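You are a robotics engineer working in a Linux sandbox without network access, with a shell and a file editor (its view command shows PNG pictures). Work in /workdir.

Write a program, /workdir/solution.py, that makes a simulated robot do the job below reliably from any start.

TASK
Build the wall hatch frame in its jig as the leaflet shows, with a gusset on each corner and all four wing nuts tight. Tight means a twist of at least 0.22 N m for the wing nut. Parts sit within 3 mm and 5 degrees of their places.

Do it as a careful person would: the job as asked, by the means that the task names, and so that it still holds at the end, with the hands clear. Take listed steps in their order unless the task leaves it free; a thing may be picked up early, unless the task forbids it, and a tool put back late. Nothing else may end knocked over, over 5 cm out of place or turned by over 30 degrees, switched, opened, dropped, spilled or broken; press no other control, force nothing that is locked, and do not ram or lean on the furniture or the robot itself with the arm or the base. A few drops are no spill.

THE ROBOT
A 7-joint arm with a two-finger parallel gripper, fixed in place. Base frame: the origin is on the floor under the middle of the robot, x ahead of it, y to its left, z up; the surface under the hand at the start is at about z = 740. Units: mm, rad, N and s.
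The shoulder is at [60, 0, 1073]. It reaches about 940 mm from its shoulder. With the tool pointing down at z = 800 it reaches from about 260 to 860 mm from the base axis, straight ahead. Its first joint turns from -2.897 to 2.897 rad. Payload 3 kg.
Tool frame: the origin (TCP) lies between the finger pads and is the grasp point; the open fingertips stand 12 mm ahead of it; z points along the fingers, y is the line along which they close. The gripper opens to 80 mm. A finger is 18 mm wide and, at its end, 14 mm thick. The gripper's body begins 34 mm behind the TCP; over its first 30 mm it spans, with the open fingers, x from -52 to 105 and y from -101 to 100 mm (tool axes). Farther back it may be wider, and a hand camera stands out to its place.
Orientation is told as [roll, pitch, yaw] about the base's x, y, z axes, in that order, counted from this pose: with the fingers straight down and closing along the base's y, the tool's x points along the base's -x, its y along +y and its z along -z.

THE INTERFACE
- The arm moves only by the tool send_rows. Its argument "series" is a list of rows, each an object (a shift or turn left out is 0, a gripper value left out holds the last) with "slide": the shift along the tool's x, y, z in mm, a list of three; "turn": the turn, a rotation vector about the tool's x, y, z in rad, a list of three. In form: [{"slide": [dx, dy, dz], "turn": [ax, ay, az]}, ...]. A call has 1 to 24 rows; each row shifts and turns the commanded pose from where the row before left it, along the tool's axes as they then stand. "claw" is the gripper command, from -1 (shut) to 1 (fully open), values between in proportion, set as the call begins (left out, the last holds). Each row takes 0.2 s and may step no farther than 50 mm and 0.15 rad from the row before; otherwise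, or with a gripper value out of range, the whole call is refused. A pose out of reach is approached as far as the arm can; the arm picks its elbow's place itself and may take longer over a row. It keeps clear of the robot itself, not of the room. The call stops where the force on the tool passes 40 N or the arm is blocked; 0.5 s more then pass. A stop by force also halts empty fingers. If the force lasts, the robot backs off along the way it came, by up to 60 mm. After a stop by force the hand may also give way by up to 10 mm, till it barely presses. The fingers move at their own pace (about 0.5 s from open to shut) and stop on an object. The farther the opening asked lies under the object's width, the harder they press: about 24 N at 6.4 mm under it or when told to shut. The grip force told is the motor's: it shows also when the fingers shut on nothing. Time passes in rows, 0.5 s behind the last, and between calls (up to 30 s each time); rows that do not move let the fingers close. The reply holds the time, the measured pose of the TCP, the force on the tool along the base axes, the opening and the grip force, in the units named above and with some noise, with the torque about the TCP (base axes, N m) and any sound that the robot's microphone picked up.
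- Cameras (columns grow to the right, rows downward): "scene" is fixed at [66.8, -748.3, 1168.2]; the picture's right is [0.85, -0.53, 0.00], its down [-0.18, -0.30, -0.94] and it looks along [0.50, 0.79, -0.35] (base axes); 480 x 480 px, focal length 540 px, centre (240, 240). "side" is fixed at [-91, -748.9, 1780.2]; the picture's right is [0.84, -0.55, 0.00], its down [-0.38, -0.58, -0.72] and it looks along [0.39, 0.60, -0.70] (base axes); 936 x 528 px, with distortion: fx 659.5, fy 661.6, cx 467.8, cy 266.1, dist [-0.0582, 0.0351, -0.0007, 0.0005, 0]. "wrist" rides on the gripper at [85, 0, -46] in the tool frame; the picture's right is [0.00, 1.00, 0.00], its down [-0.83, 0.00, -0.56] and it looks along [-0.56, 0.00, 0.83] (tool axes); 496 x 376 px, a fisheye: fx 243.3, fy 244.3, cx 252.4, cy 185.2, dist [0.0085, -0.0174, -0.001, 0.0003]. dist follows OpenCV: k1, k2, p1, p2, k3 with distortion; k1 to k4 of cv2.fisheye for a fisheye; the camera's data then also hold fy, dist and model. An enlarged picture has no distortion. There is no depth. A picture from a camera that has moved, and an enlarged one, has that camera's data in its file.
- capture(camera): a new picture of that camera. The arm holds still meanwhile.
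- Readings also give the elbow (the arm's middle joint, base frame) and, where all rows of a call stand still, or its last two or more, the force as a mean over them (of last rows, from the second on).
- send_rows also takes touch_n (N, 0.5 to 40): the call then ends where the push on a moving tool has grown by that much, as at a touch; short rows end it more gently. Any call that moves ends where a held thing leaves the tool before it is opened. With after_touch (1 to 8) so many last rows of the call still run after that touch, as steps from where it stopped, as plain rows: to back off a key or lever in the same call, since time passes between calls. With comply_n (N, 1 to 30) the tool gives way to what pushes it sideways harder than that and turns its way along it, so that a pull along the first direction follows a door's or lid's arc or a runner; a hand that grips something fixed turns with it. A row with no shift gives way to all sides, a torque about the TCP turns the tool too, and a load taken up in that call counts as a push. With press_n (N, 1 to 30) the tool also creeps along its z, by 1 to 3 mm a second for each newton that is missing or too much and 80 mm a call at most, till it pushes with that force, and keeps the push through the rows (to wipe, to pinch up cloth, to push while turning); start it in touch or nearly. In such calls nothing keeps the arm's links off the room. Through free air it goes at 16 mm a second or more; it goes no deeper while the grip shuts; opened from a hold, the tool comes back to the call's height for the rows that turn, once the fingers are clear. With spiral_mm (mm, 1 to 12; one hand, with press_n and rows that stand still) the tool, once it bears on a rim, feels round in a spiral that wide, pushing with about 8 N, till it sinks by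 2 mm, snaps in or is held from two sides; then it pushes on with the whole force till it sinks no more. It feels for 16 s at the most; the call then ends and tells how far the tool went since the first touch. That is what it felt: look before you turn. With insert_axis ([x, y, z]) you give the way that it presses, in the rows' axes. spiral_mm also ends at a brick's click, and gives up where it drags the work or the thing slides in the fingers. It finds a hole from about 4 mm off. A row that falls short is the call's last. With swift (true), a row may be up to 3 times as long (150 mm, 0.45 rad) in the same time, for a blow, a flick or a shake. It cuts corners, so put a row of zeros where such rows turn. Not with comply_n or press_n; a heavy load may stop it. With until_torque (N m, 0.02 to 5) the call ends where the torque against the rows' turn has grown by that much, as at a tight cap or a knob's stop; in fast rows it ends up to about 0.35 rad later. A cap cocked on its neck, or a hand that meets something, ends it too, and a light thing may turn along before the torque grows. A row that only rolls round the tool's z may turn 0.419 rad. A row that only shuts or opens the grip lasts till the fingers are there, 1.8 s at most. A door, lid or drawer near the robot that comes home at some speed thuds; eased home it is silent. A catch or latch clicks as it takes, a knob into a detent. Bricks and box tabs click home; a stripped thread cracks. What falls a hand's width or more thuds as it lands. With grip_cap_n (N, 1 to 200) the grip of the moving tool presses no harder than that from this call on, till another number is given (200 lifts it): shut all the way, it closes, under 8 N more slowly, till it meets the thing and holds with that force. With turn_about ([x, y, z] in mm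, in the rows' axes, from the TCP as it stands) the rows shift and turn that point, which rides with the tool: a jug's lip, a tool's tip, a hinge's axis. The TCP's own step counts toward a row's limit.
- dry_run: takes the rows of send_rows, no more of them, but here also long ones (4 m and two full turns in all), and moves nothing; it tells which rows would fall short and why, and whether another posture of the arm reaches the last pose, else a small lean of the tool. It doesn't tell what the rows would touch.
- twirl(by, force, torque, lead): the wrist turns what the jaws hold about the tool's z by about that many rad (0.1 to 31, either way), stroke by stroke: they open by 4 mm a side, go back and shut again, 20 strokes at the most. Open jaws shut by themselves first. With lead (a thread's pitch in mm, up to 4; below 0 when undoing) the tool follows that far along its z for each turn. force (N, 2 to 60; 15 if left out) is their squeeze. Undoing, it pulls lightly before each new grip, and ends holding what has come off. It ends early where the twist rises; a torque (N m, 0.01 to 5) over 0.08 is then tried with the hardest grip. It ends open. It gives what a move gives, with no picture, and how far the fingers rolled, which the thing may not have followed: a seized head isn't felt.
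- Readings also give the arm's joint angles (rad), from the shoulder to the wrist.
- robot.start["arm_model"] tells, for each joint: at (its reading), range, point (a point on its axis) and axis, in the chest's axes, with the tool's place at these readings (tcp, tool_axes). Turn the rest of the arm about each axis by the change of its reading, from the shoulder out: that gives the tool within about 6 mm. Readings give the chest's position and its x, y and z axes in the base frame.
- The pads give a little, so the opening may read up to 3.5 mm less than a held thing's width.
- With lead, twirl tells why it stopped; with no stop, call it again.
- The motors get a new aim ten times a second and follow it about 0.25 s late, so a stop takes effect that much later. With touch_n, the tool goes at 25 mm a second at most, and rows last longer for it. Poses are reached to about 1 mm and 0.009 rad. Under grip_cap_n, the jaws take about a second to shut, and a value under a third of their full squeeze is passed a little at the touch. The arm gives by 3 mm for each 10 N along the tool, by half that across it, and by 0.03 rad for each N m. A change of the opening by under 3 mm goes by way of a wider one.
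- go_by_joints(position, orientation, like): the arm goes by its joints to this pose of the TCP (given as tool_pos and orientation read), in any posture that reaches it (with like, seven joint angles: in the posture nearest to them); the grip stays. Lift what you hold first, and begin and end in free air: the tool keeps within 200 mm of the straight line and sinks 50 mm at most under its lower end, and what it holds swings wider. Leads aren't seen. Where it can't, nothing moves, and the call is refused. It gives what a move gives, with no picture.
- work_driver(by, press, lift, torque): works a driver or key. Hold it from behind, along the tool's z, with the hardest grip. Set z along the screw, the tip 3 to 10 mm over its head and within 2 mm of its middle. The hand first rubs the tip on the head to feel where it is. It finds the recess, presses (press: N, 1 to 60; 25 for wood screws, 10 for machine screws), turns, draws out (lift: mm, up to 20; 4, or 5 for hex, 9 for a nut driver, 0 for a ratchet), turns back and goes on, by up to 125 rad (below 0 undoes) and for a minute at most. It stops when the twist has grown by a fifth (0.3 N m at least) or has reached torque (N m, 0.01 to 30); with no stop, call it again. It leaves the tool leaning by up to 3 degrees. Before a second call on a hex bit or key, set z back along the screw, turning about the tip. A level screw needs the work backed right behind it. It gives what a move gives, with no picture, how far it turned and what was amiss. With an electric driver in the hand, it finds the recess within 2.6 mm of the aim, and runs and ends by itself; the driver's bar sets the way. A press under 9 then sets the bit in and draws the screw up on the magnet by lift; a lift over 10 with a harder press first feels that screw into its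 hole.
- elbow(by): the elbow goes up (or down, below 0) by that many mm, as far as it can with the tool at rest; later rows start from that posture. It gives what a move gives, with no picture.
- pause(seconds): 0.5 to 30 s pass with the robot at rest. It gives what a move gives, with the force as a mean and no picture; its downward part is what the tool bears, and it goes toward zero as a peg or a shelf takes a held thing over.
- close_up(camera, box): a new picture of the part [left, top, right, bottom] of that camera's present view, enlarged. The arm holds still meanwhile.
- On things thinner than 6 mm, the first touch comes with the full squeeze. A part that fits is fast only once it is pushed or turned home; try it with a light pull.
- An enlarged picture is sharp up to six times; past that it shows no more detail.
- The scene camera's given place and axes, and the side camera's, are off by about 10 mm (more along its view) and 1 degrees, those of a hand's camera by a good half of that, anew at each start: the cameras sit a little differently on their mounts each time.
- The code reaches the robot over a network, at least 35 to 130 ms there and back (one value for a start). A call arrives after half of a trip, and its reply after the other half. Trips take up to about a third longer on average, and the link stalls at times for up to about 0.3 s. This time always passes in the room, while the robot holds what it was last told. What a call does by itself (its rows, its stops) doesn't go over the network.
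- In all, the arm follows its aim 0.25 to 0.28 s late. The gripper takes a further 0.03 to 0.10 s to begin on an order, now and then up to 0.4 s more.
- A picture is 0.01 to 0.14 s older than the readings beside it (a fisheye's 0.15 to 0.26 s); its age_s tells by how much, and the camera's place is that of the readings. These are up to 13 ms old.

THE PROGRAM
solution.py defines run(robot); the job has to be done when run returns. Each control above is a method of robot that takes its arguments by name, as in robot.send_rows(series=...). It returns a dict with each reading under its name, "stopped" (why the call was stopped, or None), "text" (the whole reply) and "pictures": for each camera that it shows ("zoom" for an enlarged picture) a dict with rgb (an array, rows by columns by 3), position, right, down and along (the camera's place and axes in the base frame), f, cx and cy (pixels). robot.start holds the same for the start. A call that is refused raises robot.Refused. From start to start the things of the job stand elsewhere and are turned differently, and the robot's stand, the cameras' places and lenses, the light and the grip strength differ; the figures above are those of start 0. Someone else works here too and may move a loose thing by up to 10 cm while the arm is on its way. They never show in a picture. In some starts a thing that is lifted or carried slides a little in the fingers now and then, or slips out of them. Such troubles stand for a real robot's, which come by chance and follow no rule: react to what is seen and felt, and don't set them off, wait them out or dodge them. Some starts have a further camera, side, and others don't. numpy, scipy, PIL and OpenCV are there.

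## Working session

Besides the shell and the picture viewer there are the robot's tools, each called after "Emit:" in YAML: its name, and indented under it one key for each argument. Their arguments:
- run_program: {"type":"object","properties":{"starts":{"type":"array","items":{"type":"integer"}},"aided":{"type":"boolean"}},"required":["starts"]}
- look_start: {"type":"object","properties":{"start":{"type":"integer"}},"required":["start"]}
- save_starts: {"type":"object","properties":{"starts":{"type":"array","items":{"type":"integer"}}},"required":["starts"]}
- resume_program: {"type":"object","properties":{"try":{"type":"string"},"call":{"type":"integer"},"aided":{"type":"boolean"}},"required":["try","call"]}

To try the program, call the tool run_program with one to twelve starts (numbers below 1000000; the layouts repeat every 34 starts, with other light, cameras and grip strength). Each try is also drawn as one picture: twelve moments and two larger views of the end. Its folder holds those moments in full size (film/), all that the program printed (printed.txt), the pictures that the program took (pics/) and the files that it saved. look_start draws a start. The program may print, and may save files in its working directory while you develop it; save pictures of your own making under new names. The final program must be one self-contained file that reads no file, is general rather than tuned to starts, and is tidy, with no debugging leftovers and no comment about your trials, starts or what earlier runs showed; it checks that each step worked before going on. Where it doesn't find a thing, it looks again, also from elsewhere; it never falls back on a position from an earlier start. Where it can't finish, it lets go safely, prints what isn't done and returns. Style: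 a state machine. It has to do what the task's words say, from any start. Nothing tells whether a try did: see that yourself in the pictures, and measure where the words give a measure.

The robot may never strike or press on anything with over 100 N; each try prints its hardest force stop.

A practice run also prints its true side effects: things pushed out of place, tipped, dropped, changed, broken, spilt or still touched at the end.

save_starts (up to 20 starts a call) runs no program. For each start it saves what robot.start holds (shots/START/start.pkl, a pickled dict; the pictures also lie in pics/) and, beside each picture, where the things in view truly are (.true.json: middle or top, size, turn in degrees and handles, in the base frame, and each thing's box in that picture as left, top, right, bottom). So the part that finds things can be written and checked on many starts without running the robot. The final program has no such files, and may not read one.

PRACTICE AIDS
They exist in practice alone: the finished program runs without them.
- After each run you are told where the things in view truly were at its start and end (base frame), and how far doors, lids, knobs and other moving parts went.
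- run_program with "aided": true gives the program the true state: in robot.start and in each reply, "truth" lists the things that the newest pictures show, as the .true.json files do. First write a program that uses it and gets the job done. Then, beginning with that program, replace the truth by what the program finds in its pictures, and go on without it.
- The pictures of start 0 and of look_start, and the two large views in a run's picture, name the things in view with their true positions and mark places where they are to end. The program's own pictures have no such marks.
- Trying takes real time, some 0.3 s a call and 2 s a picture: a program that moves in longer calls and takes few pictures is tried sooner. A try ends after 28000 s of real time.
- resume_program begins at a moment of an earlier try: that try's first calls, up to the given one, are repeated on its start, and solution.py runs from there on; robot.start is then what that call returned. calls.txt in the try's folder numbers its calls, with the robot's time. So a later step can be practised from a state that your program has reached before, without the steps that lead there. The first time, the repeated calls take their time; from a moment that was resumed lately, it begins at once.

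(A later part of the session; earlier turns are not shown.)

```bash
cd /workdir; cat dev/src/60_job.py
```

```text
# ---------------------------------------------------------------- the job

FIRM = np.array([3, 0.1, 0.1, 0.001, 0.01, 0.001])         # how a part can lie between the pads otherwise than thought
SLID = np.array([10, 0.1, 5, 0.001, 0.3, 0.001])
SEATED = np.array([0.4, 0.4, 0.01, 1e-5, 1e-5, 0.003])     # how a part of the frame can
FINE = (1.5, 1, 0.8)
NUDGES = (0, 0), (0, 0), (0, .9), (0, -.9), (.9, 0), (-.9, 0)
PIVOT_TORQUE = 170.                                        # N mm that the pads bear without letting a part tilt
TIGHT = 0.4                                                # N m, with a margin over the 0.22 asked for
WINGS_FREE = 43.                                           # the opening that lets a nut's wings pass
MOST_SETBACKS = 20


class Job:
    """The state machine: each state is a method that gives the next one.  A Setback in any state leads to `recover`."""

    def __init__(self, robot):
        self.arm = Arm(robot)
        self.jig = self.world = self.white = self.plan = None
        self.held = None                     # the pose of the part in the hand, in the tool frame
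        self.setbacks = self.attempt = self.searches = 0
        self.rims, self.proven = [], []

    def step(self, state):
        try:
            return state()
        except Setback as setback:
            print(f'{state.__name__}: {setback}')
            self.setbacks += 1
            return self.recover if self.setbacks <= MOST_SETBACKS else self.give_up

    def run(self, state):
        while state:
            state = self.step(state)

    # ---- moving and looking

    def travel(self, goal, **options):
        load = boxes() if self.held is None else moved(self.held, self.plan.part.kind.bulk)
        path = self.world.route(self.arm.pose, goal, load, self.plan.part if len(load) else None) if self.world else [goal]
        if self.arm.move(*path, **options):
            raise Setback('the hand was stopped on its way')

    def view_of(self, point, distance, tilt, turn=0.):
        self.travel(looking_at(point, distance, bearing(point) + turn, tilt, self.arm.mount), claw=1)
        return self.arm.look()

    def bench_views(self, aside=0.):
        points = carry(self.jig, [(x + aside, y, -PLATE) for x, y in BENCH_LOOKS])
        return [self.view_of(point, 400, np.clip((norm((point - SHOULDER)[:2]) - 360) / 570, 0, 0.7)) for point in points]

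    def look_at(self, part):
        return self.arm.look(170 if part.kind.radius > 90 else 110, part.pose[:3, 3])

    def rate_from_here(self, part, **options):
        """Fits the part's pose to a new picture; gives the merit."""
        part.pose, merit = rate(part.kind, part.pose, [self.look_at(part)], self.world.occluders(part), self.white, **options)
        return merit

    def look_in_hand(self):
        """Finds how the part lies between the pads.  Gives the view and the share of the part's edges that fit."""
        part, tool = self.plan.part, self.arm.pose
        view, others = self.arm.look(135 if part.kind.radius > 20 else 80, tool[:3, 3]), self.world.occluders(part)
        part.pose, share = fit(part.kind.shape, tool @ self.held, [view], others, FIRM, tool, FINE)
        if share < 0.75:
            slid = max((fit(part.kind.shape, tool @ pose((x, 0, z), (0, pitch, 0)) @ self.held, [view], others, SLID, tool)
                        for x in (0, -5, 5) for z in (0, 6) for pitch in (0, -.2, .2)), key=lambda found: found[1])
            if slid[1] > share + 0.06:
                part.pose, share = slid
        self.held = inv(tool) @ part.pose
        return view, share

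    def let_go(self, opening):
        self.arm.open(opening)
        self.held = None

    # ---- states: finding things

    def find_jig(self):
        guesses = [T[:3, 3] for T in jig_guesses(self.arm.robot.start['pictures'].values())]
        for point in guesses + [carry(flat(0, 0, TABLE_Z, turn), (560, 0, 0)) for turn in (0, 0.4, 0.8, -0.4, -0.8)]:
            seen = find_cleats(self.view_of(point, 400, 0.35))
            if seen:
                self.jig = seen[0]
                return self.survey
        print('The jig is not in sight.')
        return self.give_up

    def survey(self):
        views = [self.view_of(self.jig[:3, 3], 300, tilt, turn)
                 for turn, tilt in ((PI, 0.6), (PI / 2, 0.5), (-PI / 2, 0.7), (0, 0.45))] + self.bench_views()
        jig, mount, share = calibrate(views, self.jig, self.arm.mount)
        if share < 0.4:
            raise Setback('the pictures of the jig do not agree')
        self.jig, self.arm.mount, self.white = jig, mount, plate_tint(views, jig)
        self.world = World(jig, find_leaflet(views, jig @ flat(0, 0, -PLATE), self.white)[0])
        for kind in BLOCK, GUSSET, END_STUD, RAIL, INNER_STUD, NUT:
            self.world.take_stock(kind, views, self.white)
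        return self.choose

    def search(self):
        """Looks over the bench again, each time from other places, for missing parts."""
        world = self.world
        views = self.bench_views(aside=(0, 50, -30)[self.searches])
        for kind in KINDS:
            world.take_stock(kind, views, self.white)
        kind = self.plan.part.kind if self.plan else world.free_slots()[0].kind
        self.searches = (self.searches + 1) * (world.missing(kind) > 0)
        if self.searches == 3:
            print(f'A {kind.name} is nowhere to be found.')
            return self.give_up
        return self.search if self.searches else self.choose

    def choose(self):
        world, self.plan = self.world, None
        if not world.free_slots():
            return self.next_nut
        if not world.loose(world.free_slots()[0].kind):
            return self.search
        self.plan = world.next_plan()
        if self.plan is None:
            print(f'No {world.free_slots()[0].kind.name} can be got at.')
            return self.give_up
        return self.approach

    # ---- states: fetching a part

    def approach(self):
        plan, part = self.plan, self.plan.part
        self.travel(self.world.hover(part.pose @ plan.grip.tool), claw=claw_for(plan.opening))
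        if self.rate_from_here(part) < 0.4:
            raise Setback(f'the {part.kind.name} is not where it was')
        return self.grasp

    def grasp(self):
        arm, grip, part = self.arm, self.plan.grip, self.plan.part
        tool = part.pose @ grip.tool
        tips = corners(moved(tool, finger_boxes(self.plan.opening)))[:, 2].min()
        over = shifted(tool, UP * (corners(moved(part.pose, part.kind.bulk))[:, 2].max() - tips + 4))
        self.world.misses.append(tool)
        for goal, within in (over, 0.8 if grip.width > 70 else 1.5), (tool, 1.5):
            if arm.move(goal, step=10, touch_n=4):
                raise Setback(f'the hand touched something on its way down to the {part.kind.name}')
            arm.settle(goal, within)
        arm.shut()
        miss = inv(arm.pose) @ tool
        self.held = pose(miss[:3, 3] * (1, 0, 1), turn_of(miss) * (0, 1, 0)) @ inv(grip.hold)
        if abs(arm.width - grip.width + 0.7) > min(2.5, grip.width / 2) or (self.plan.slot and self.look_in_hand()[1] < 0.5):
            self.let_go(self.plan.opening)
            raise Setback(f'the fingers did not get the {part.kind.name} as meant')
        self.world.misses.pop()
        arm.loaded = True
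        return self.bring

    def bring(self):
        plan, self.attempt = self.plan, 0
        self.rims = JOINTS[plan.part.kind].rims if plan.slot else [10]
        if plan.slot and plan.part.kind is NUT:
            plan.goal = plan.goal @ flat(0, 0, 0, stroke_end(plan.goal) + PI - tool_angles(plan.goal @ inv(self.held))[0])
        self.travel(shifted(plan.goal @ inv(self.held), UP * (self.rims[0] + 8)))
        return self.aim if plan.slot else self.set_down

    def set_down(self):
        arm, plan, part = self.arm, self.plan, self.plan.part
        self.look_in_hand()
        tool = plan.goal @ inv(self.held)
        arm.move(shifted(tool, 8 * UP), step=10)
        arm.lower(tool[2, 3] - 3, step=2, touch_n=3)
        self.let_go(plan.grip.width + 16)
        part.pose, part.in_reach = plan.goal, True
        arm.move(shifted(arm.pose, 60 * UP))
        if self.rate_from_here(part) < 0.4:
            raise Setback(f'the {part.kind.name} is not where it was set down')
        return self.choose

    # ---- states: fitting a part

    def home(self):
        """The tool's pose when the part in the hand is in its place."""
        return self.world.seat(self.plan.part.kind, self.plan.goal) @ flat(*NUDGES[self.attempt], 0) @ inv(self.held)

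    def try_again(self, why):
        """Draws the part back over the edge that it has to pass."""
        self.arm.lower(self.home()[2, 3] + self.rims[0] + 4, step=4)
        if self.attempt + 1 == len(NUDGES):
            raise Setback(f'the {self.plan.part.kind.name} {why}')
        self.attempt += 1
        return self.aim

    def aim(self):
        world, part = self.world, self.plan.part
        view, share = self.look_in_hand()
        if share < 0.45:
            raise Setback(f'the {part.kind.name} has moved in the fingers')
        for mate in {world.mate(part.kind, end) for end in carry(self.plan.goal, JOINTS[part.kind].ends)} - {None}:
            T, share = fit(mate.kind.shape, mate.pose, [view], world.occluders(mate), SEATED, reaches=FINE)
            if share > 0.5:
                mate.pose = T
        return self.start_thread if part.kind is NUT else self.enter

    def wiggle(self, radius, push):
        joint, home = JOINTS[self.plan.part.kind], self.home()
        middle = carry(home @ self.held, joint.ends.mean(0))
        self.arm.wiggle(home, middle, radius, 0.5 * radius / joint.lever, push)

    def enter(self):
        arm, joint, home = self.arm, JOINTS[self.plan.part.kind], self.home()
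        rim = home[2, 3] + self.rims[0]
        push = np.clip(PIVOT_TORQUE / norm(carry(self.held, joint.ends)[:, :2], axis=1).max(), 1.3, 4)
        arm.settle(shifted(home, UP * (self.rims[0] + 3)), 0.6, joint.lever)
        arm.lower(rim - 5, step=2, touch_n=min(push, 2.2))
        for radius in 0.6, 1.1, 1.6, 2.2:
            if arm.pose[2, 3] > rim - 3.5:
                self.wiggle(radius, push)
        if arm.pose[2, 3] > rim - 3.5:
            return self.try_again('does not go in')
        ahead = [height for height in self.rims if home[2, 3] + height - 3.5 < arm.pose[2, 3]]
        self.rims = ahead or self.rims[-1:]
        return self.enter if ahead else self.press

    def press(self):
        arm, z = self.arm, self.home()[2, 3]
        arm.lower(z - 1.5, step=3, touch_n=8, comply_n=1.5)
        for push in 4, 8:
            if arm.pose[2, 3] > z + 1.2:
                self.wiggle(0.6, push)
        return self.release if arm.pose[2, 3] < z + 1.7 else self.try_again('does not go home')

    def release(self):
        part = self.plan.part
        self.let_go(self.plan.grip.width + 9)
        self.world.add_to_frame(self.plan)
        self.arm.move(shifted(self.arm.pose, 60 * UP))
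        self.rate_from_here(part, reaches=(2, *FINE))
        return self.choose

    # ---- states: the wing nuts

    def start_thread(self):
        """Half a turn with a light push; then a light pull must meet the weight of the frame."""
        arm, home = self.arm, self.home()
        arm.settle(shifted(home, UP * (self.rims[0] + 3)), 0.5, 0)
        hanging = arm.force[2]
        arm.lower(home[2, 3] + 3, step=2, touch_n=2.5)
        if self.attempt:
            self.wiggle(1, 3)
        arm.roll(PI, 0.3, press_n=3)
        z = arm.pose[2, 3]
        arm.lower(z + 3.5, step=2)
        if arm.force[2] > hanging - 0.8 and z > home[2, 3] + self.rims[0] - 1:
            return self.try_again('does not catch its thread')
        arm.lower(z, step=2)
        self.let_go(WINGS_FREE)
        self.world.add_to_frame(self.plan)
        return self.tighten

    def stroke_start(self, nut, wings):
        """The tool's pose at the start of a stroke, with the pads along wings that have that yaw."""
        at, least = carry(self.world.seat(NUT, nut.meant), usual_grips(NUT)[0].hold[:3, 3]), stroke_end(nut.meant) + 0.6
        return tool_pose(at, least + (wings - least) % PI)

    def tighten(self):
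        """Half turns by the hub; near the end the wings bear on the pads, and the twist is read at rest."""
        arm, nut = self.arm, self.plan.part
        end = stroke_end(nut.meant)
        for _ in range(22):
            arm.swing_to(self.stroke_start(nut, wrist_yaw(arm.pose)), claw=claw_for(WINGS_FREE))
            arm.roll(wrist_yaw(arm.pose) - end, claw=-1, until_torque=0.2)
            while 0.08 < arm.torque[2] < TIGHT and wrist_yaw(arm.pose) > end - 0.3:
                arm.roll(0.12)
            if arm.torque[2] >= TIGHT:
                break
        twist = arm.torque[2]
        arm.open(WINGS_FREE)
        nut.pose = flat(*nut.pose[:3, 3], wrist_yaw(arm.pose) + 0.25)
        arm.move(shifted(arm.pose, 30 * UP))
        self.rate_from_here(nut, freedom=np.array([2, 2, 4, 1e-5, 1e-5, 0.3]), reaches=(3, 2, *FINE))
        if twist < TIGHT:
            print('A wing nut does not get tight.')
            return self.give_up
        return self.choose

    def next_nut(self):
        """When all is built, tries each nut once more: the frame may have settled under it."""
        slot = next((slot for slot in self.world.slots if slot.kind is NUT and slot not in self.proven), None)
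        if slot is None:
            return self.finish
        self.proven.append(slot)
        self.plan = Plan(slot.part, None, WINGS_FREE, slot.part.meant, slot, 0)
        start = self.stroke_start(slot.part, yaw_of(slot.part.pose))
        self.travel(shifted(start, 20 * UP), claw=claw_for(WINGS_FREE))
        self.arm.move(start, step=10, touch_n=4)
        return self.tighten

    # ---- states: trouble and the end

    def recover(self):
        """Puts down what the hand still holds; else looks for the part again."""
        arm, plan = self.arm, self.plan
        if self.world is None:
            return self.find_jig
        if arm.loaded:
            plan.slot, plan.goal = None, self.world.parking(plan.part, inv(self.held), plan.grip.width)
            return self.give_up if plan.goal is None else self.bring
        self.held = None
        if plan and plan.part in self.world.loose():
            self.world.parts.remove(plan.part)
        return self.search

    def give_up(self):
        self.setbacks = MOST_SETBACKS
        return self.finish

    def finish(self):
        if self.world:
            self.view_of(self.jig[:3, 3], 330, 0.4)
            for kind in KINDS:
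                if self.world.free_slots(kind):
                    print(f'Not done: {len(self.world.free_slots(kind))} x {kind.name}.')


def stroke_end(T):
    """The tool's yaw at the end of a half turn that keeps the camera on the robot's side of this place."""
    return bearing(T[:3, 3]) + 0.2 - PI / 2


def run(robot):
    job = Job(robot)
    job.run(job.find_jig)
```

```bash
cd /workdir; cat dev/src/50_plan.py
```

```text
# ---------------------------------------------------------------- planning: grips, places, and room for the hand

FRONT_EDGE = -244
BENCH_SPAN = (-425, 500, FRONT_EDGE, 370)          # where parts may lie, in the jig's axes
BENCH_LOOKS = (-90, -120), (-270, -120), (-270, 140), (-90, 140), (110, 140), (310, 140), (310, -120), (110, -120)
FURNITURE = boxes((-423, 900, FRONT_EDGE, 450, -60, -2), (-900, 900, 450, 500, 0, 800),              # bench, wall
                  (-515, -455, -170, -80, -100, 800), (-900, -440, -170, 450, 325, 365),       # the rack beside it
                  (430, 551, 15, 126, 0, 74), (452, 528, -17, 100, 75, 76),                    # printer, its label
                  (428, 472, -141, -69, 0, 30), (507, 554, -151, -69, 0, 32),                  # two cartons
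                  (545, 900, 190, 450, 0, 270))                                                # the next job's leaflet
CARRY_HEIGHT = PLATE + BOLT_TOP + 9          # of a carried part's underside, over the bench


class Slot:
    """A part's place in the jig and the poses in which it fits."""

    def __init__(self, kind, at, yaws):
        self.kind, self.poses = kind, [flat(*at, yaw) for yaw in yaws]
        self.part, self.done = None, False


class Joint:
    """How a kind of part goes in: the parts that it joins, where it does, and at what heights over its place
    it has to pass an edge of theirs."""

    def __init__(self, mates, ends, rims, aside=0.):
        self.mates, self.ends, self.rims, self.aside = mates, np.array(ends, float), rims, aside
        self.lever = max(END_X - DOWEL_X, norm(self.ends[1] - self.ends[0]) / 2)


JOINTS = {RAIL: Joint((), [(-87, 0, 0), (87, 0, 0)], [10]),
          END_STUD: Joint((RAIL,), [(-RAIL_Y, 0, 0), (RAIL_Y, 0, 0)], [TALL, 19], aside=-0.3),
          INNER_STUD: Joint((RAIL,), [(-RAIL_Y, 0, 0), (RAIL_Y, 0, 0)], [TALL, 19]),
          BLOCK: Joint((END_STUD, INNER_STUD), [(-38.5, 0, 0), (38.5, 0, 0)], [26]),
          GUSSET: Joint((RAIL,), [GUSSET_HOLE] * 2, [BOLT_TOP - TALL, 8]),
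          NUT: Joint((RAIL,), [(0, 0, 0)] * 2, [BOLT_TOP - TALL - GUSSET_THICK])}


def frame_slots():
    ends = [(a, b) for b in (1, -1) for a in SIGNS]
    gussets = []
    for a, b in ends:
        yaw = np.arctan2(b, a) + 3 * PI / 4
        gussets.append(Slot(GUSSET, (a * END_X, b * RAIL_Y, TALL) - carry(flat(0, 0, 0, yaw), GUSSET_HOLE), [yaw]))
    return ([Slot(RAIL, (0, s * RAIL_Y, 0), (0, PI)) for s in (1, -1)]
            + [Slot(END_STUD, (s * END_X, 0, 0), [s * PI / 2]) for s in SIGNS]
            + [Slot(INNER_STUD, (s * INNER_X, 0, 0), [-s * PI / 2]) for s in SIGNS]
            + [Slot(BLOCK, (x, y, 12), (0, PI)) for x, y in [(0, 0)] + [(a * 87, b * GROOVE_Y) for a, b in ends]]
            + gussets
            + [Slot(NUT, (a * END_X, b * RAIL_Y, TALL + GUSSET_THICK), np.arange(8) * PI / 4) for a, b in ends])


class Part:
    def __init__(self, kind, T):
        self.kind, self.pose = kind, T
        self.slot = self.meant = None
        self.in_reach = False                # known to stay so as the frame grows


class Spot:
    """Where the pads can meet a part: the place of their tips, their turn, the part's width there, how poor a hold
    that is, and the most that each figure of a Grip's manner may be."""

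    def __init__(self, at, yaw, width, cost, limits, for_fitting=True):
        self.at, self.yaw, self.width, self.cost, self.for_fitting = at, yaw, width, cost, for_fitting
        self.limits = np.array(limits)


def bar_spots(offsets, tips, limits):
    return [Spot((x, 0, tips), 0, 19, abs(x) / 20, limits, abs(x) < 60) for x in {s * x for x in offsets for s in SIGNS}]


BAR_LIMITS, GUSSET_LIMITS = (4, 10, .85, .7, .35), (4, 3, .85, .35, .1)
SPOTS = {RAIL: bar_spots((0, 20, 70, 86), 18, BAR_LIMITS),
         END_STUD: bar_spots((0, 12, 56, 70), 18, BAR_LIMITS),
         INNER_STUD: bar_spots((17, 56, 70), 18, BAR_LIMITS),
         BLOCK: bar_spots((0, 14, 27), 6, (6, 11, .85, .7, .4)) + [Spot((0, 0, 8), PI / 2, 77, 5, (3, 8, .85, 0, 0), False)],
         GUSSET: [Spot((-0.25, -12.5, 3), PI / 2, 49.5, 0, GUSSET_LIMITS), Spot((-12.5, -0.25, 3), 0, 49.5, 0, GUSSET_LIMITS),
                  Spot((-5.9, -5.9, 3), -PI / 4, 54, 1, GUSSET_LIMITS)],
         NUT: [Spot((0, 0, 2.5), 0, 13.6, 0, (3, 2.5, .85, .8, .25)), Spot((0, 0, 8), PI / 2, 33, 2, (5, 3, .85, .2, .2), False),
               *[Spot((x, 0, 6), 0, 3, 6, (1, 2, .6, .4, .25), False) for x in (-17.5, 17.5)]]}


class Grip:
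    """A way to hold a part at a spot.  `hold` is the tool's pose in the part's frame.  The manner is how far the pads
    are moved along and up, and how far the hand leans, is skewed and is rolled.  A skewed or rolled hand comes
    at `tool`, round a greater span, and squares the part as it shuts."""

    def __init__(self, kind, spot, flip, manner):
        self.spot, self.flip, self.manner, self.width = spot, flip, np.array(manner, float), spot.width
        along, up, lean, skew, roll = manner
        turned = tool_pose((0, 0, 0), spot.yaw + flip, lean)
        side = np.cross(turned[:3, 1], UP)
        at = spot.at + side * along + UP * (abs(up) + 12 * np.cos(lean) + 9 * abs(np.sin(lean))) - turned[:3, 2] * (6, 6, 0)
        self.hold, self.tool = shifted(turned, at), pose(at, skew * UP) @ pose(turn=roll * side) @ turned
        self.span = spot.width / np.cos(skew) / np.cos(roll) + 22 * np.tan(abs(skew)) + 20 * np.tan(abs(roll))
        self.cost = spot.cost + abs(self.manner) @ (0.2, 0.25, 6, 5, 14)
        self.for_fitting = spot.for_fitting and abs(lean) <= (0 if kind is NUT else 0.5)


@functools.lru_cache(None)
def usual_grips(kind):
    manners = [np.array([0, up, lean, *askew]) for up in (0, 6) for lean in (0, .25, -.25, .5, -.5, .75, -.75)
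               for askew in ((0, 0), (.3, 0), (-.3, 0), (.6, 0), (-.6, 0))]
    return sorted((Grip(kind, spot, flip, manner) for spot in SPOTS[kind] for flip in (0, PI) for manner in manners
                   if (abs(manner) <= spot.limits).all()), key=lambda grip: grip.cost)


WIDEST, IMPOSSIBLE = 80.4, 100.


def pose_cost(tool, span, obstacles, margins=(8, 4)):
    """How awkward it is to bring the hand down to this pose round something so wide, and the opening to use.
    Over IMPOSSIBLE, the cost tells how much room or reach is lacking."""
    hard = max(strain(tool), strain(shifted(tool, 30 * UP)))
    body = min(gap(moved(shifted(tool, z * UP), HAND_BODY), obstacles, 10) for z in (0, 25))
    options = []
    for margin in margins:
        opening = min(span + 2 * margin, WIDEST)
        room = min(margin, gap(moved(tool, finger_boxes(opening)), obstacles, 10))
        lack = max(0, 23 * (hard - 1)) + max(0, 1.5 - body) + max(0, 2 - room)
        options.append((IMPOSSIBLE + lack if lack else 2 * hard + max(0, 7 - body) / 2 + max(0, 6 - room) / 2, opening))
    return min(options)


class Plan:
    """How to take a part, and the pose to put it in: in a slot, or (with no slot) on the bench."""

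    def __init__(self, part, grip, opening, goal, slot, cost):
        self.part, self.grip, self.opening, self.goal, self.slot, self.cost = part, grip, opening, goal, slot, cost


class World:
    """What is known to be on the bench."""

    def __init__(self, jig, leaflet):
        self.jig, self.bench = jig, jig @ flat(0, 0, -PLATE)
        self.fixed = np.vstack([moved(self.bench, FURNITURE), moved(jig, JIG.solid), moved(leaflet, LEAFLET.bulk)])
        self.parts, self.slots = [], frame_slots()
        self.misses = []                     # tool poses at which a grasp has failed

    def obstacles(self, without=None):
        return np.vstack([self.fixed] + [moved(p.pose, p.kind.bulk) for p in self.parts if p is not without])

    def occluders(self, without=None):
        return np.vstack([moved(self.jig, JIG.solid)] + [moved(p.pose, p.kind.shape.solid) for p in self.parts if p is not without])

    def obstacles_later(self, part):
        """The obstacles as they will be when it is this part's turn."""
        rank = KINDS.index(part.kind)
        return np.vstack([self.fixed] + [moved(p.pose, p.kind.bulk) for p in self.loose() if KINDS.index(p.kind) > rank]
                         + [moved(self.jig @ s.poses[0], s.kind.bulk) for s in self.slots if KINDS.index(s.kind) <= rank])

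    def loose(self, kind=None):
        return [p for p in self.parts if p.slot is None and kind in (None, p.kind)]

    def free_slots(self, kind=None):
        return [slot for slot in self.slots if slot.part is None and kind in (None, slot.kind)]

    def missing(self, kind):
        return len(self.free_slots(kind)) - len(self.loose(kind))

    def take_stock(self, kind, views, white):
        """Adds missing parts of the kind that the views show."""
        if self.missing(kind):
            found = [rate(kind, T, views, self.occluders(), white)
                     for T in candidates(kind, np.eye(4), views, self.bench, BENCH_SPAN, white, kind.count + 5)]
            for T, merit in sorted(found, key=lambda f: -f[1]):
                if merit > 0.3 and self.missing(kind) and gap(moved(T, kind.shape.solid), self.occluders()) > -2:
                    self.parts.append(Part(kind, T))

    def add_to_frame(self, plan):
        part = plan.part
        part.pose, part.meant, part.slot, plan.slot.part = plan.goal, plan.goal, plan.slot, part

    def mate(self, kind, point):
        """The part of the frame that one of this kind joins at that point."""
        return min((p for p in self.parts if p.slot and p.kind in JOINTS[kind].mates), default=None,
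                   key=lambda p: norm((abs(carry(inv(p.pose), point)[:2]) - (p.kind.radius, 0)).clip(0)))

    def seat(self, kind, T):
        """The pose T in the frame, moved as far as the parts that it joins lie off their own places."""
        ends = carry(T, JOINTS[kind].ends)
        one, other = (carry(mate.pose @ inv(mate.meant), end) - end if mate else np.zeros(3)
                       for end, mate in ((end, self.mate(kind, end)) for end in ends))
        along, middle = ends[1] - ends[0], ends.mean(0)
        turn = np.cross(along, other - one)[2] / (along @ along + 1)
        return pose(middle + (one + other) / 2 * (1, 1, 0), turn * UP) @ shifted(T, -middle) @ flat(0, JOINTS[kind].aside, 0)

    def take_cost(self, T, grip, obstacles):
        tool = T @ grip.tool
        cost, opening = pose_cost(tool, grip.span, obstacles)
        misses = sum(norm((tool - miss)[:3, 3]) + 50 * norm(turn_of(inv(miss) @ tool)) < 10 for miss in self.misses)
        return cost + (grip.cost + 2 * misses) * (1 if cost < IMPOSSIBLE else 0.1), opening

    def easy_to_take(self, kind, T, obstacles, most):
        grips = itertools.takewhile(lambda grip: grip.cost < most, usual_grips(kind))
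        return any(self.take_cost(T, grip, obstacles)[0] < most for grip in grips)

    def takes(self, part):
        """Cost, opening and grip of the ways to take a part: usual ones and, if all are poor, ones bred from them."""
        obstacles, chance = self.obstacles(part), np.random.default_rng(len(self.misses))

        def rated(grip):
            return *self.take_cost(part.pose, grip, obstacles), grip

        def bred(takes, size):
            for _ in range(30):
                _, _, grip = takes[min(chance.geometric(0.4), len(takes)) - 1]
                step, limits = size * chance.normal(size=5) * (chance.random(5) < 0.7), grip.spot.limits
                takes.append(rated(Grip(part.kind, grip.spot, grip.flip, np.clip(grip.manner + step * limits, -limits, limits))))
                takes.sort(key=first)
            return takes

        takes = sorted(map(rated, usual_grips(part.kind)), key=first)
        if takes[0][0] > 7:
            lines = [[take for take in takes if (take[2].spot, take[2].flip) == (spot, flip)]
                     for spot in SPOTS[part.kind] for flip in (0, PI)]
            for size, kept in zip(np.geomspace(0.8, 0.03, 20), np.geomspace(14, 2, 20)):
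                lines = sorted((bred(line, size) for line in lines), key=lambda line: line[0][0])[:round(kept)]
            takes = [line[0] for line in lines]
        return [take for take in takes if take[0] < IMPOSSIBLE]

    def best_slot(self, kind, hold, width, obstacles):
        """Cost, pose and slot of the easiest place for a part that is held so."""
        return min(((pose_cost(self.jig @ T @ hold, width, obstacles, [4])[0] + 0.01 * i, self.jig @ T, slot)
                    for i, slot in enumerate(self.free_slots(kind)) for T in slot.poses), key=first)

    def plan_fitting(self, part, most=8.):
        """The best way straight into a slot, or None."""
        best, obstacles = None, self.obstacles(part)
        for grip in usual_grips(part.kind):
            if grip.for_fitting and grip.cost + 1 < most:
                cost, opening = self.take_cost(part.pose, grip, obstacles)
                if cost + 1 < most:
                    more, goal, slot = self.best_slot(part.kind, grip.hold, grip.width, obstacles)
                    if cost + more < most:
                        best, most = Plan(part, grip, opening, goal, slot, cost + more), cost + more
        return best

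    def parking(self, part, hold, width):
        """A free place on the bench for a part that is held so, from which it is easy to take; or None."""
        now, later = self.obstacles(part), self.obstacles_later(part)
        things = np.vstack([now[1:], later[1:]])
        x, y, _ = carry(inv(self.bench), part.pose[:3, 3])
        places = sorted(itertools.product(range(-330, 331, 30), range(-200, 131, 30), np.arange(8) * PI / 4),
                        key=lambda place: np.hypot(place[0] - x, place[1] - y))
        for room, place in itertools.product((25, 10), places):
            T = self.bench @ flat(*place[:2], 0, place[2])
            bulk = moved(T, part.kind.bulk)
            if (gap(bulk, things) > room and carry(inv(self.bench), corners(bulk))[:, 1].min() > FRONT_EDGE + 20
                    and pose_cost(T @ hold, width, now, [4])[0] < 2 and self.easy_to_take(part.kind, T, later, 1.2)):
                return T

    def plan_parking(self, part):
        for cost, opening, grip in self.takes(part)[:3]:
            goal = self.parking(part, grip.hold, grip.width)
            if goal is not None:
                return Plan(part, grip, opening, goal, None, cost)

    def next_plan(self):
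        """First fetches out what the growing frame would shut in; then fits a part of the kind whose turn it is,
        or moves it, or a neighbour that is in the way, to a better place."""
        kind = self.free_slots()[0].kind
        for part in self.loose():
            part.in_reach = part.in_reach or self.easy_to_take(part.kind, part.pose, self.obstacles_later(part), 7)
            if not part.in_reach and gap(moved(part.pose, part.kind.bulk), moved(self.jig, JIG.solid), 100) < 100:
                plan = self.plan_parking(part)
                if plan:
                    return plan
        plans = [plan for plan in map(self.plan_fitting, self.loose(kind)) if plan]
        if plans:
            return min(plans, key=lambda plan: plan.cost)
        near = [(min(gap(moved(p.pose, p.kind.bulk), moved(q.pose, q.kind.bulk), 60) for q in self.loose(kind)), p)
                for p in self.loose()]
        return next(filter(None, (self.plan_parking(p) for apart, p in sorted(near, key=first) if apart < 60)), None)

    def clear(self, tools, load, obstacles):
        """Whether the open hand and its load can be at all these poses."""
        hand = np.vstack([HAND_BODY, boxes((-10, 10, -62, 62, -34, 12)), load])
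        return all(strain(T) < 1 and gap(moved(T, hand), obstacles, 10) > 3 for T in tools)

    def hover(self, tool):
        """A pose over this one from which the camera sees what is to be gripped."""
        inward = unit((self.jig[:3, 3] - tool[:3, 3]) * (1, 1, 0))
        options = [shifted(tool, UP * (self.bench[2, 3] + CARRY_HEIGHT + 22 + up - tool[2, 3]) + inward * back)
                   for back in (0, 20, 40, 70) for up in (0, 25)]
        return next((T for T in options if self.clear([T], boxes(), self.obstacles())), options[0])

    def route(self, start, goal, load, carried):
        """Poses that lead up from the start, across and down to the goal: the lowest and straightest that are clear."""
        obstacles, body = self.obstacles(carried), np.vstack([finger_boxes(0), load])
        middle = carry(self.bench, (0, -60, 0))

        def lifted(T, height, inward):
            lowest = corners(moved(T, body))[:, 2].min() - self.bench[2, 3]
            return shifted(T, UP * max(0, height - lowest) + unit((middle - T[:3, 3]) * (1, 1, 0)) * inward)

        for more, near, far in sorted(itertools.product((0, 20, 60), (0, 50, 110), (0, 50, 110)), key=sum):
            path = [lifted(T, CARRY_HEIGHT + more, inward) for T, inward in ((start, near), (goal, far))]
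            if self.clear(path[:1] + between(*path, 40), load, obstacles):
                break
        path = [lifted(start, 60 if near else 0, 0), *path, lifted(goal, 60 if far else 0, 0), goal]
        return [b for a, b in zip([start] + path, path) if not np.allclose(a, b, atol=0.01)]
```

```bash
cd /workdir; cat dev/src/20_shapes.py dev/src/25_hand.py; cat dev/src/32_parts.py
```

```text
# ---------------------------------------------------------------- shapes

class Shape:
    """A thing's edges as sample points (place, direction, the two faces' normals, rounding, convex or not),
    its upright round posts, and boxes that fill it."""

    def __init__(self, pitch=4.):
        self.pitch = pitch
        self.edges = np.zeros((0, 14))
        self.posts = []
        self.solid = boxes()

    def edge(self, a, b, face1, face2, rounding=0., convex=True):
        length = norm(b - a)
        n = min(30, max(2, round(length / self.pitch)))
        margin = min(1.5 / length, 0.2)
        rows = [np.r_[a + (b - a) * f, (b - a) / length, face1, face2, rounding, convex]
                for f in margin + (1 - 2 * margin) * (np.arange(n) + .5) / n]
        self.edges = np.vstack([self.edges, rows])

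    def ring(self, x, y, z, radius, facing=1, n=12):
        for t in np.arange(n) * 2 * PI / n:
            c, s = np.cos(t), np.sin(t)
            row = np.r_[x + radius * c, y + radius * s, z, -s, c, 0, UP * facing, UP * facing, 0, 1]
            self.edges = np.vstack([self.edges, row])
        return self

    def post(self, x, y, radius, z0, z1, n=8):
        self.posts.append((x, y, radius, z0, z1))
        return self.ring(x, y, z1, radius, n=n)

    def prism(self, outline, through, rounding=0.2):
        """A convex outline swept along the vector `through`."""
        outline, through = np.array(outline, float), np.array(through, float)
        ends = np.roll(outline, -1, 0)
        sides = unit(np.cross(ends - outline, through))
        sides *= np.sign(sides[0] @ (outline[0] - outline.mean(0)))
        for a, b, side, before in zip(outline, ends, sides, np.roll(sides, 1, 0)):
            self.edge(a, b, -unit(through), side, rounding)
            self.edge(a + through, b + through, unit(through), side, rounding)
            if side @ before < 0.8 and norm(through) > 5:
                self.edge(a, a + through, side, before, rounding)
        return self

    def block(self, span, cuts=(), rounding=0.8):
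        """A box with boxes cut out of it."""
        B = np.array([span, *cuts], float).reshape(-1, 3, 2)
        grid = [np.unique(B[:, k]) for k in range(3)]
        middles = np.stack(np.meshgrid(*[(g[1:] + g[:-1]) / 2 for g in grid], indexing='ij'), -1)
        full = np.ones(middles.shape[:3], bool)
        for cut in B[1:]:
            full &= ~((middles > cut[:, 0]) & (middles < cut[:, 1])).all(-1)
        for j, k in np.ndindex(full.shape[1:]):
            for filled, i0, i1 in runs(full[:, j, k]):
                if filled:
                    self.fill((*grid[0][[i0, i1]], *grid[1][j:j + 2], *grid[2][k:k + 2]))
        E = np.eye(3)
        for w in range(3):
            u, v = (w + 1) % 3, (w + 2) % 3
            cells = np.pad(full, 1).transpose(w, u, v)[1:-1]
            for i, j in np.ndindex(len(grid[u]), len(grid[v])):
                for around, m0, m1 in runs(map(tuple, cells[:, i:i + 2, j:j + 2].reshape(-1, 4))):
                    if sum(around) in (1, 3):
                        convex = sum(around) == 1
                        a, b = divmod(around.index(convex), 2)
                        base, out = E[u] * grid[u][i] + E[v] * grid[v][j], 1 if convex else -1
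                        self.edge(base + E[w] * grid[w][m0], base + E[w] * grid[w][m1], E[u] * (1 - 2 * a) * out,
                                  E[v] * (1 - 2 * b) * out, rounding * convex, convex)
        return self

    def fill(self, *spans):
        self.solid = np.vstack([self.solid, boxes(*spans)])
        return self

    def outline(self, eye):
        """Points and directions of the edges that face the eye, and which of them are silhouettes."""
        P, along, face1, face2, rounding, convex = np.split(self.edges, [3, 6, 9, 12, 13], 1)
        sight = unit(eye - P)
        facing = np.sort([(sight * face1).sum(1), (sight * face2).sum(1)], 0)
        shown = np.where(convex[:, 0] > 0, facing[1], facing[0]) > 0.1
        rim, between = facing[0] <= 0, face1 + face2
        grazing = unit(np.cross(along, sight))
        grazing *= np.sign((grazing * between).sum(1, keepdims=True))
        P = P + rounding * (np.where(rim[:, None], grazing, unit(between)) - between)
        found = [np.c_[P, along, rim][shown]]
        for x, y, radius, z0, z1 in self.posts:
            side = radius * unit(np.array([y - eye[1], eye[0] - x, 0]))
            found += [[np.r_[s * side + (x, y, z), UP, 1] for s in SIGNS for z in np.arange(z0 + 1, z1, 2.5)]]
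        found = np.vstack(found)
        found = found[~hidden(self.solid, eye, found[:, :3])]
        return found[:, :3], found[:, 3:6], found[:, 6] > 0


def runs(values):
    """Each run of equal values, with its first index and the one past its last."""
    start = 0
    for value, group in itertools.groupby(values):
        end = start + len(list(group))
        yield value, start, end
        start = end


PLATE, HALF, TALL = 12., 9.5, 38.            # the plate's thickness; half width and height of the frame's timber
RAIL_Y, END_X, INNER_X, GROOVE_Y, DOWEL_X = 90.5, 130.5, 43.5, 33.9, 104.5
BOLT_TOP, GUSSET_THICK = 57., 12.
GUSSET_HOLE = np.array([-15.5, -15.5, 0.])
CLEATS = np.array([(a * x, b * y, dx, dy) for a in SIGNS for b in SIGNS
                   for x, y, dx, dy in ((87, 74.5, 16, 6), (87, 106.5, 16, 6), (147.5, 90.5, 7, 12))])


def jig_shape():
    """Its origin is the middle of the plate's top."""
    shape = Shape(6).block((-160, 160, -120, 120, -PLATE, 0), rounding=0.5)
    for x, y, dx, dy in CLEATS:
        shape.block((x - dx, x + dx, y - dy, y + dy, 0, 10), rounding=1.8)
    return shape


def rail_shape():
    shape = Shape().block((-140, 140, -HALF, HALF, 0, TALL),
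                          [(s * x - 10, s * x + 10, -HALF, HALF, 19, TALL) for s in SIGNS for x in (INNER_X, 130)])
    for s in SIGNS:
        shape.post(s * END_X, 0, 2.9, 21, BOLT_TOP).post(s * DOWEL_X, 0, 4, TALL, 46)
    return shape


def stud_shape(grooves, holes=()):
    """Grooves are given as their x and the side they are on."""
    shape = Shape().block((-100, 100, -HALF, HALF, 0, TALL),
                          [(s * 90 - 10, s * 90 + 10, -HALF, HALF, 0, 19) for s in SIGNS]
                          + [(x - 10, x + 10, *sorted((side * 4.5, side * HALF)), 12, TALL) for x, side in grooves])
    for x in holes:
        shape.ring(x, 0, TALL, 3.9).ring(x, 0, 19, 3.9, -1)
    return shape


def gusset_shape():
    outline = (-25, -25), (24.5, -25), (24.5, 2), (2, 24.5), (-25, 24.5)
    shape = Shape().prism([(x, y, 0) for x, y in outline], UP * GUSSET_THICK)
    for x, y, radius in (*GUSSET_HOLE[:2], 3.8), (10.5, -15.5, 4.7), (-15.5, 10.5, 4.7):
        shape.ring(x, y, GUSSET_THICK, radius).ring(x, y, 0, radius, -1)
    return shape.fill((-24.5, 24, -24.5, 2, 0, 12), (-24.5, 2, -24.5, 24, 0, 12), (0, 13, 0, 13, 0, 12))


def nut_shape():
    shape = Shape(2.5).post(0, 0, 6.8, 0, 9, 24).ring(0, 0, 9, 3.4, n=20)
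    for s in SIGNS:
        wing = (6.5, 4), (10, 5), (16, 11.5), (16.5, 15), (14.5, 18), (9.5, 18), (5, 9)
        shape.prism([(s * x, -1.5, z) for x, z in wing], (0, 3, 0))
        shape.fill((*sorted((s * 8.5, s * 15)), -1.3, 1.3, 10, 17))
    return shape.fill((-5, 5, -4.5, 4.5, 0, 8.5))


def finger_boxes(width):
    """The fingers in the tool frame; they grow thicker toward the hand."""
    steps = (9, 14, -6, 12), (9, 18, -12, -6), (10.5, 22, -18, -12), (10.5, 26, -34, -18)
    return boxes(*[(-x, x, *sorted((s * width / 2, s * (width / 2 + thick))), z0, z1)
                   for s in SIGNS for x, thick, z0, z1 in steps])


HAND_BODY = boxes((-22, 22, -93, 93, -42, -34), (-32, 32, -101, 101, -100, -40), (-53, -28, -35, 35, -100, -45),
                  (28, 111, -18, 18, -100, -38), (-60, 60, -60, 60, -290, -100))
PALM = boxes((-22, 22, -93, 93, -42, -34), (-32, 32, -101, 101, -100, -42))          # what the hand camera sees of it


# ---------------------------------------------------------------- the parts, and how to find them

class Kind:
    """A kind of part.  Its tint is log red/green and log green/blue, less those of the plate."""

    def __init__(self, name, count, shape, tint, spread, period, bulk):
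        self.name, self.count, self.shape, self.period, self.bulk = name, count, shape, period, bulk
        self.tint, self.spread = np.float32(tint), np.float32(spread)
        self.inside = corners(shape.solid * np.array([1, 1, 1, 1, 0.5])[:, None])
        self.radius = norm(shape.edges[:, :2], axis=1).max()


BAR = (-100, 100, -HALF, HALF, 0, TALL)
RAIL = Kind('rail', 2, rail_shape(), (0.11, 0.31), (0.07, 0.12), PI,
            boxes((-140, 140, -HALF, HALF, 0, TALL), *[(s * x - 4, s * x + 4, -4, 4, 0, z) for s in SIGNS
                                                      for x, z in ((END_X, BOLT_TOP), (DOWEL_X, 46))]))
END_STUD = Kind('end stud', 2, stud_shape([(-GROOVE_Y, 1), (GROOVE_Y, 1)], (-RAIL_Y, RAIL_Y)),
                (0.35, 0.54), (0.13, 0.15), 2 * PI, boxes(BAR))
INNER_STUD = Kind('inner stud', 2, stud_shape([(-GROOVE_Y, 1), (GROOVE_Y, 1), (0, -1)]),
                  (0.10, 0.29), (0.07, 0.12), 2 * PI, boxes(BAR))
BLOCK = Kind('block', 5, Shape().block((-38.5, 38.5, -HALF, HALF, 0, 26)), (0.62, 0.31), (0.17, 0.15), PI,
             boxes((-38.5, 38.5, -HALF, HALF, 0, 26)))
GUSSET = Kind('gusset', 4, gusset_shape(), (0.24, 0.26), (0.08, 0.12), 2 * PI, gusset_shape().solid)
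NUT = Kind('wing nut', 4, nut_shape(), (0.04, 0.08), (0.06, 0.09), PI,
           boxes((-16.5, 16.5, -1.5, 1.5, 4, 18), (-6.8, 6.8, -6.8, 6.8, 0, 9)))
KINDS = RAIL, END_STUD, INNER_STUD, BLOCK, GUSSET, NUT            # in the leaflet's order
LEAFLET_LEAN = pose(turn=(-0.463, 0, 0))
LEAFLET = Kind('leaflet', 1, Shape(12).prism(carry(LEAFLET_LEAN, [(-210, 0, 0), (210, 0, 0), (210, 0, 297), (-210, 0, 297)]),
                                             (0, 1, 0), 0).fill((-210, 210, 0, 8, -1, 1)),
               (0.02, 0.04), (0.06, 0.1), 2 * PI, moved(LEAFLET_LEAN, boxes((-213, 213, -1, 30, 0, 300))))


def tint_of(colours):
    return np.log(colours) @ np.float32([[1, 0], [-1, 1], [0, -1]])


def likeness(kind, tints):
    return np.exp(-np.square((tints - kind.tint) / kind.spread).sum(-1))


def tint_share(kind, T, views, others, white):
    """How much of the part, if it is at T, shows its colour."""
    P, shares = carry(T, kind.inside), [np.zeros(1)]
    for view in views:
        shown = view.shows(P) & ~hidden(others, view.eye, P)
        shares.append(likeness(kind, tint_of(view.sample(view.pixels(P[None]))[0]) - white)[shown])
    return np.concatenate(shares).mean()


def plan_maps(kind, views, points, white):
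    """The views laid over each other on a level grid: its edges by doubled direction, and where the colour fits."""
    total, weights = np.zeros((*points.shape[:2], 3), np.float32), 0.05
    for view in views:
        colours = view.sample(view.pixels(points))
        weight = view.shows(points) * np.square(unit(view.eye - points)[..., 2:3].clip(0))[..., 0] ** 2
        dy, dx = np.gradient(np.log(colours), axis=(0, 1))
        edges = np.stack([(dx * dx - dy * dy).sum(2), (2 * dx * dy).sum(2)], -1)
        edges /= (dx * dx + dy * dy).sum(2, keepdims=True) + 0.004
        total += weight[..., None] * np.dstack([edges, likeness(kind, tint_of(colours) - white)])
        weights = weights + weight
    return (total / weights[..., None]).astype(np.float32)


def plan_template(kind, T, level, cell):
    """What plan_maps should show, at that level, of a part at T."""
    n = int(kind.radius / cell) + 6
    P, along, _ = kind.shape.outline(carry(inv(T), UP * 1e4))
    P, along = carry(T, P), along @ T[:3, :3].T
    keep = (abs(P[:, 2] - level) < 2.1) & (abs(along[:, 2]) < 0.2)
    (i, j), doubled = np.round(P[keep, :2] / cell).astype(int).T + n, 2 * np.arctan2(along[keep, 0], -along[keep, 1])
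    template = np.zeros((2 * n + 1, 2 * n + 1, 3), np.float32)
    np.add.at(template[..., :2], (j, i), np.c_[np.cos(doubled), np.sin(doubled)] / len(i))
    face = np.zeros(template.shape[:2], np.uint8)
    for box in moved(T, kind.shape.solid):
        points = corners(box[None])
        if points[:, 2].min() < level:
            cv2.fillConvexPoly(face, cv2.convexHull(np.round((points[:, :2] / cell + n) * 4).astype(np.int32)), 1, shift=2)
    around = cv2.dilate(face, np.ones((9, 9), np.uint8)) - cv2.dilate(face, np.ones((3, 3), np.uint8))
    template[..., 2] = 0.5 * (face / face.sum() - around / around.sum())
    return template


def candidates(kind, rest, views, frame, span, white, most, yaws=None):
    """The likeliest poses of a part that rests as `rest` on the frame's level, within its span (x0, x1, y0, y1)."""
    upright = rest[2, 2] > 0.9
    by_hub = kind is NUT and upright                    # a nut is told by its round hub, and its turn found after
    level = 9 if by_hub else carry(rest, corners(kind.shape.solid))[:, 2].max()
    cell, margin = 1. if kind is NUT else 2., kind.radius + 12
    xs, ys = np.arange(span[0] - margin, span[1] + margin, cell), np.arange(span[2] - margin, span[3] + margin, cell)
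    maps = plan_maps(kind, views, carry(frame, np.stack(np.meshgrid(xs, ys, [level]), -1)[:, :, 0]), white)
    if yaws is None:
        period = kind.period if upright else 2 * PI
        yaws = np.linspace(0, period, int(period * kind.radius / 3.5), endpoint=False)
    best, best_yaw = -9., 0.
    for yaw in yaws[:1] if by_hub else yaws:
        template = plan_template(kind, flat(0, 0, 0, yaw) @ rest, level, cell)
        score = cv2.matchTemplate(maps, template, cv2.TM_CCORR)
        best, best_yaw = np.maximum(best, score), np.where(score > best, yaw, best_yaw)
    rows, columns = np.nonzero(best == cv2.dilate(best, np.ones((9, 9), np.uint8)))
    n = len(template) // 2
    for j, i in sorted(zip(rows, columns), key=lambda at: -best[at])[:most]:
        T = frame @ flat(xs[i + n], ys[j + n], 0, best_yaw[j, i]) @ rest
        if by_hub:
            T = max((T @ flat(0, 0, 0, yaw) for yaw in yaws), key=lambda T: fit(kind.shape, T, views, reaches=[1.5])[1])
        yield T


def rate(kind, T, views, others, white, **options):
    """The pose fitted to the views, and its merit: the share of edges that fit, less if the colour is wrong."""
    T, share = fit(kind.shape, T, views, others, **options)
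    return T, share * min(1, tint_share(kind, T, views, others, white) / 0.25)


def plate_tint(views, jig):
    P = carry(jig, np.stack(np.meshgrid(*[np.arange(-60, 61, 20)] * 2, [0]), -1).reshape(-1, 3))
    return np.median(np.vstack([tint_of(view.sample(view.pixels(P[None]))[0])[view.shows(P)] for view in views]), 0)


def find_leaflet(views, bench, white):
    found = []
    for T in candidates(LEAFLET, np.eye(4), views, bench, (-300, 300, 125, 350), white, 3, np.arange(-0.5, 0.5, 0.015)):
        found += [fit(LEAFLET.shape, T @ flat(dx, 0, 0), views, reaches=(8, 5, 3, 2)) for dx in (-12, 0, 12)]
    return max(found, key=lambda f: f[1])
```

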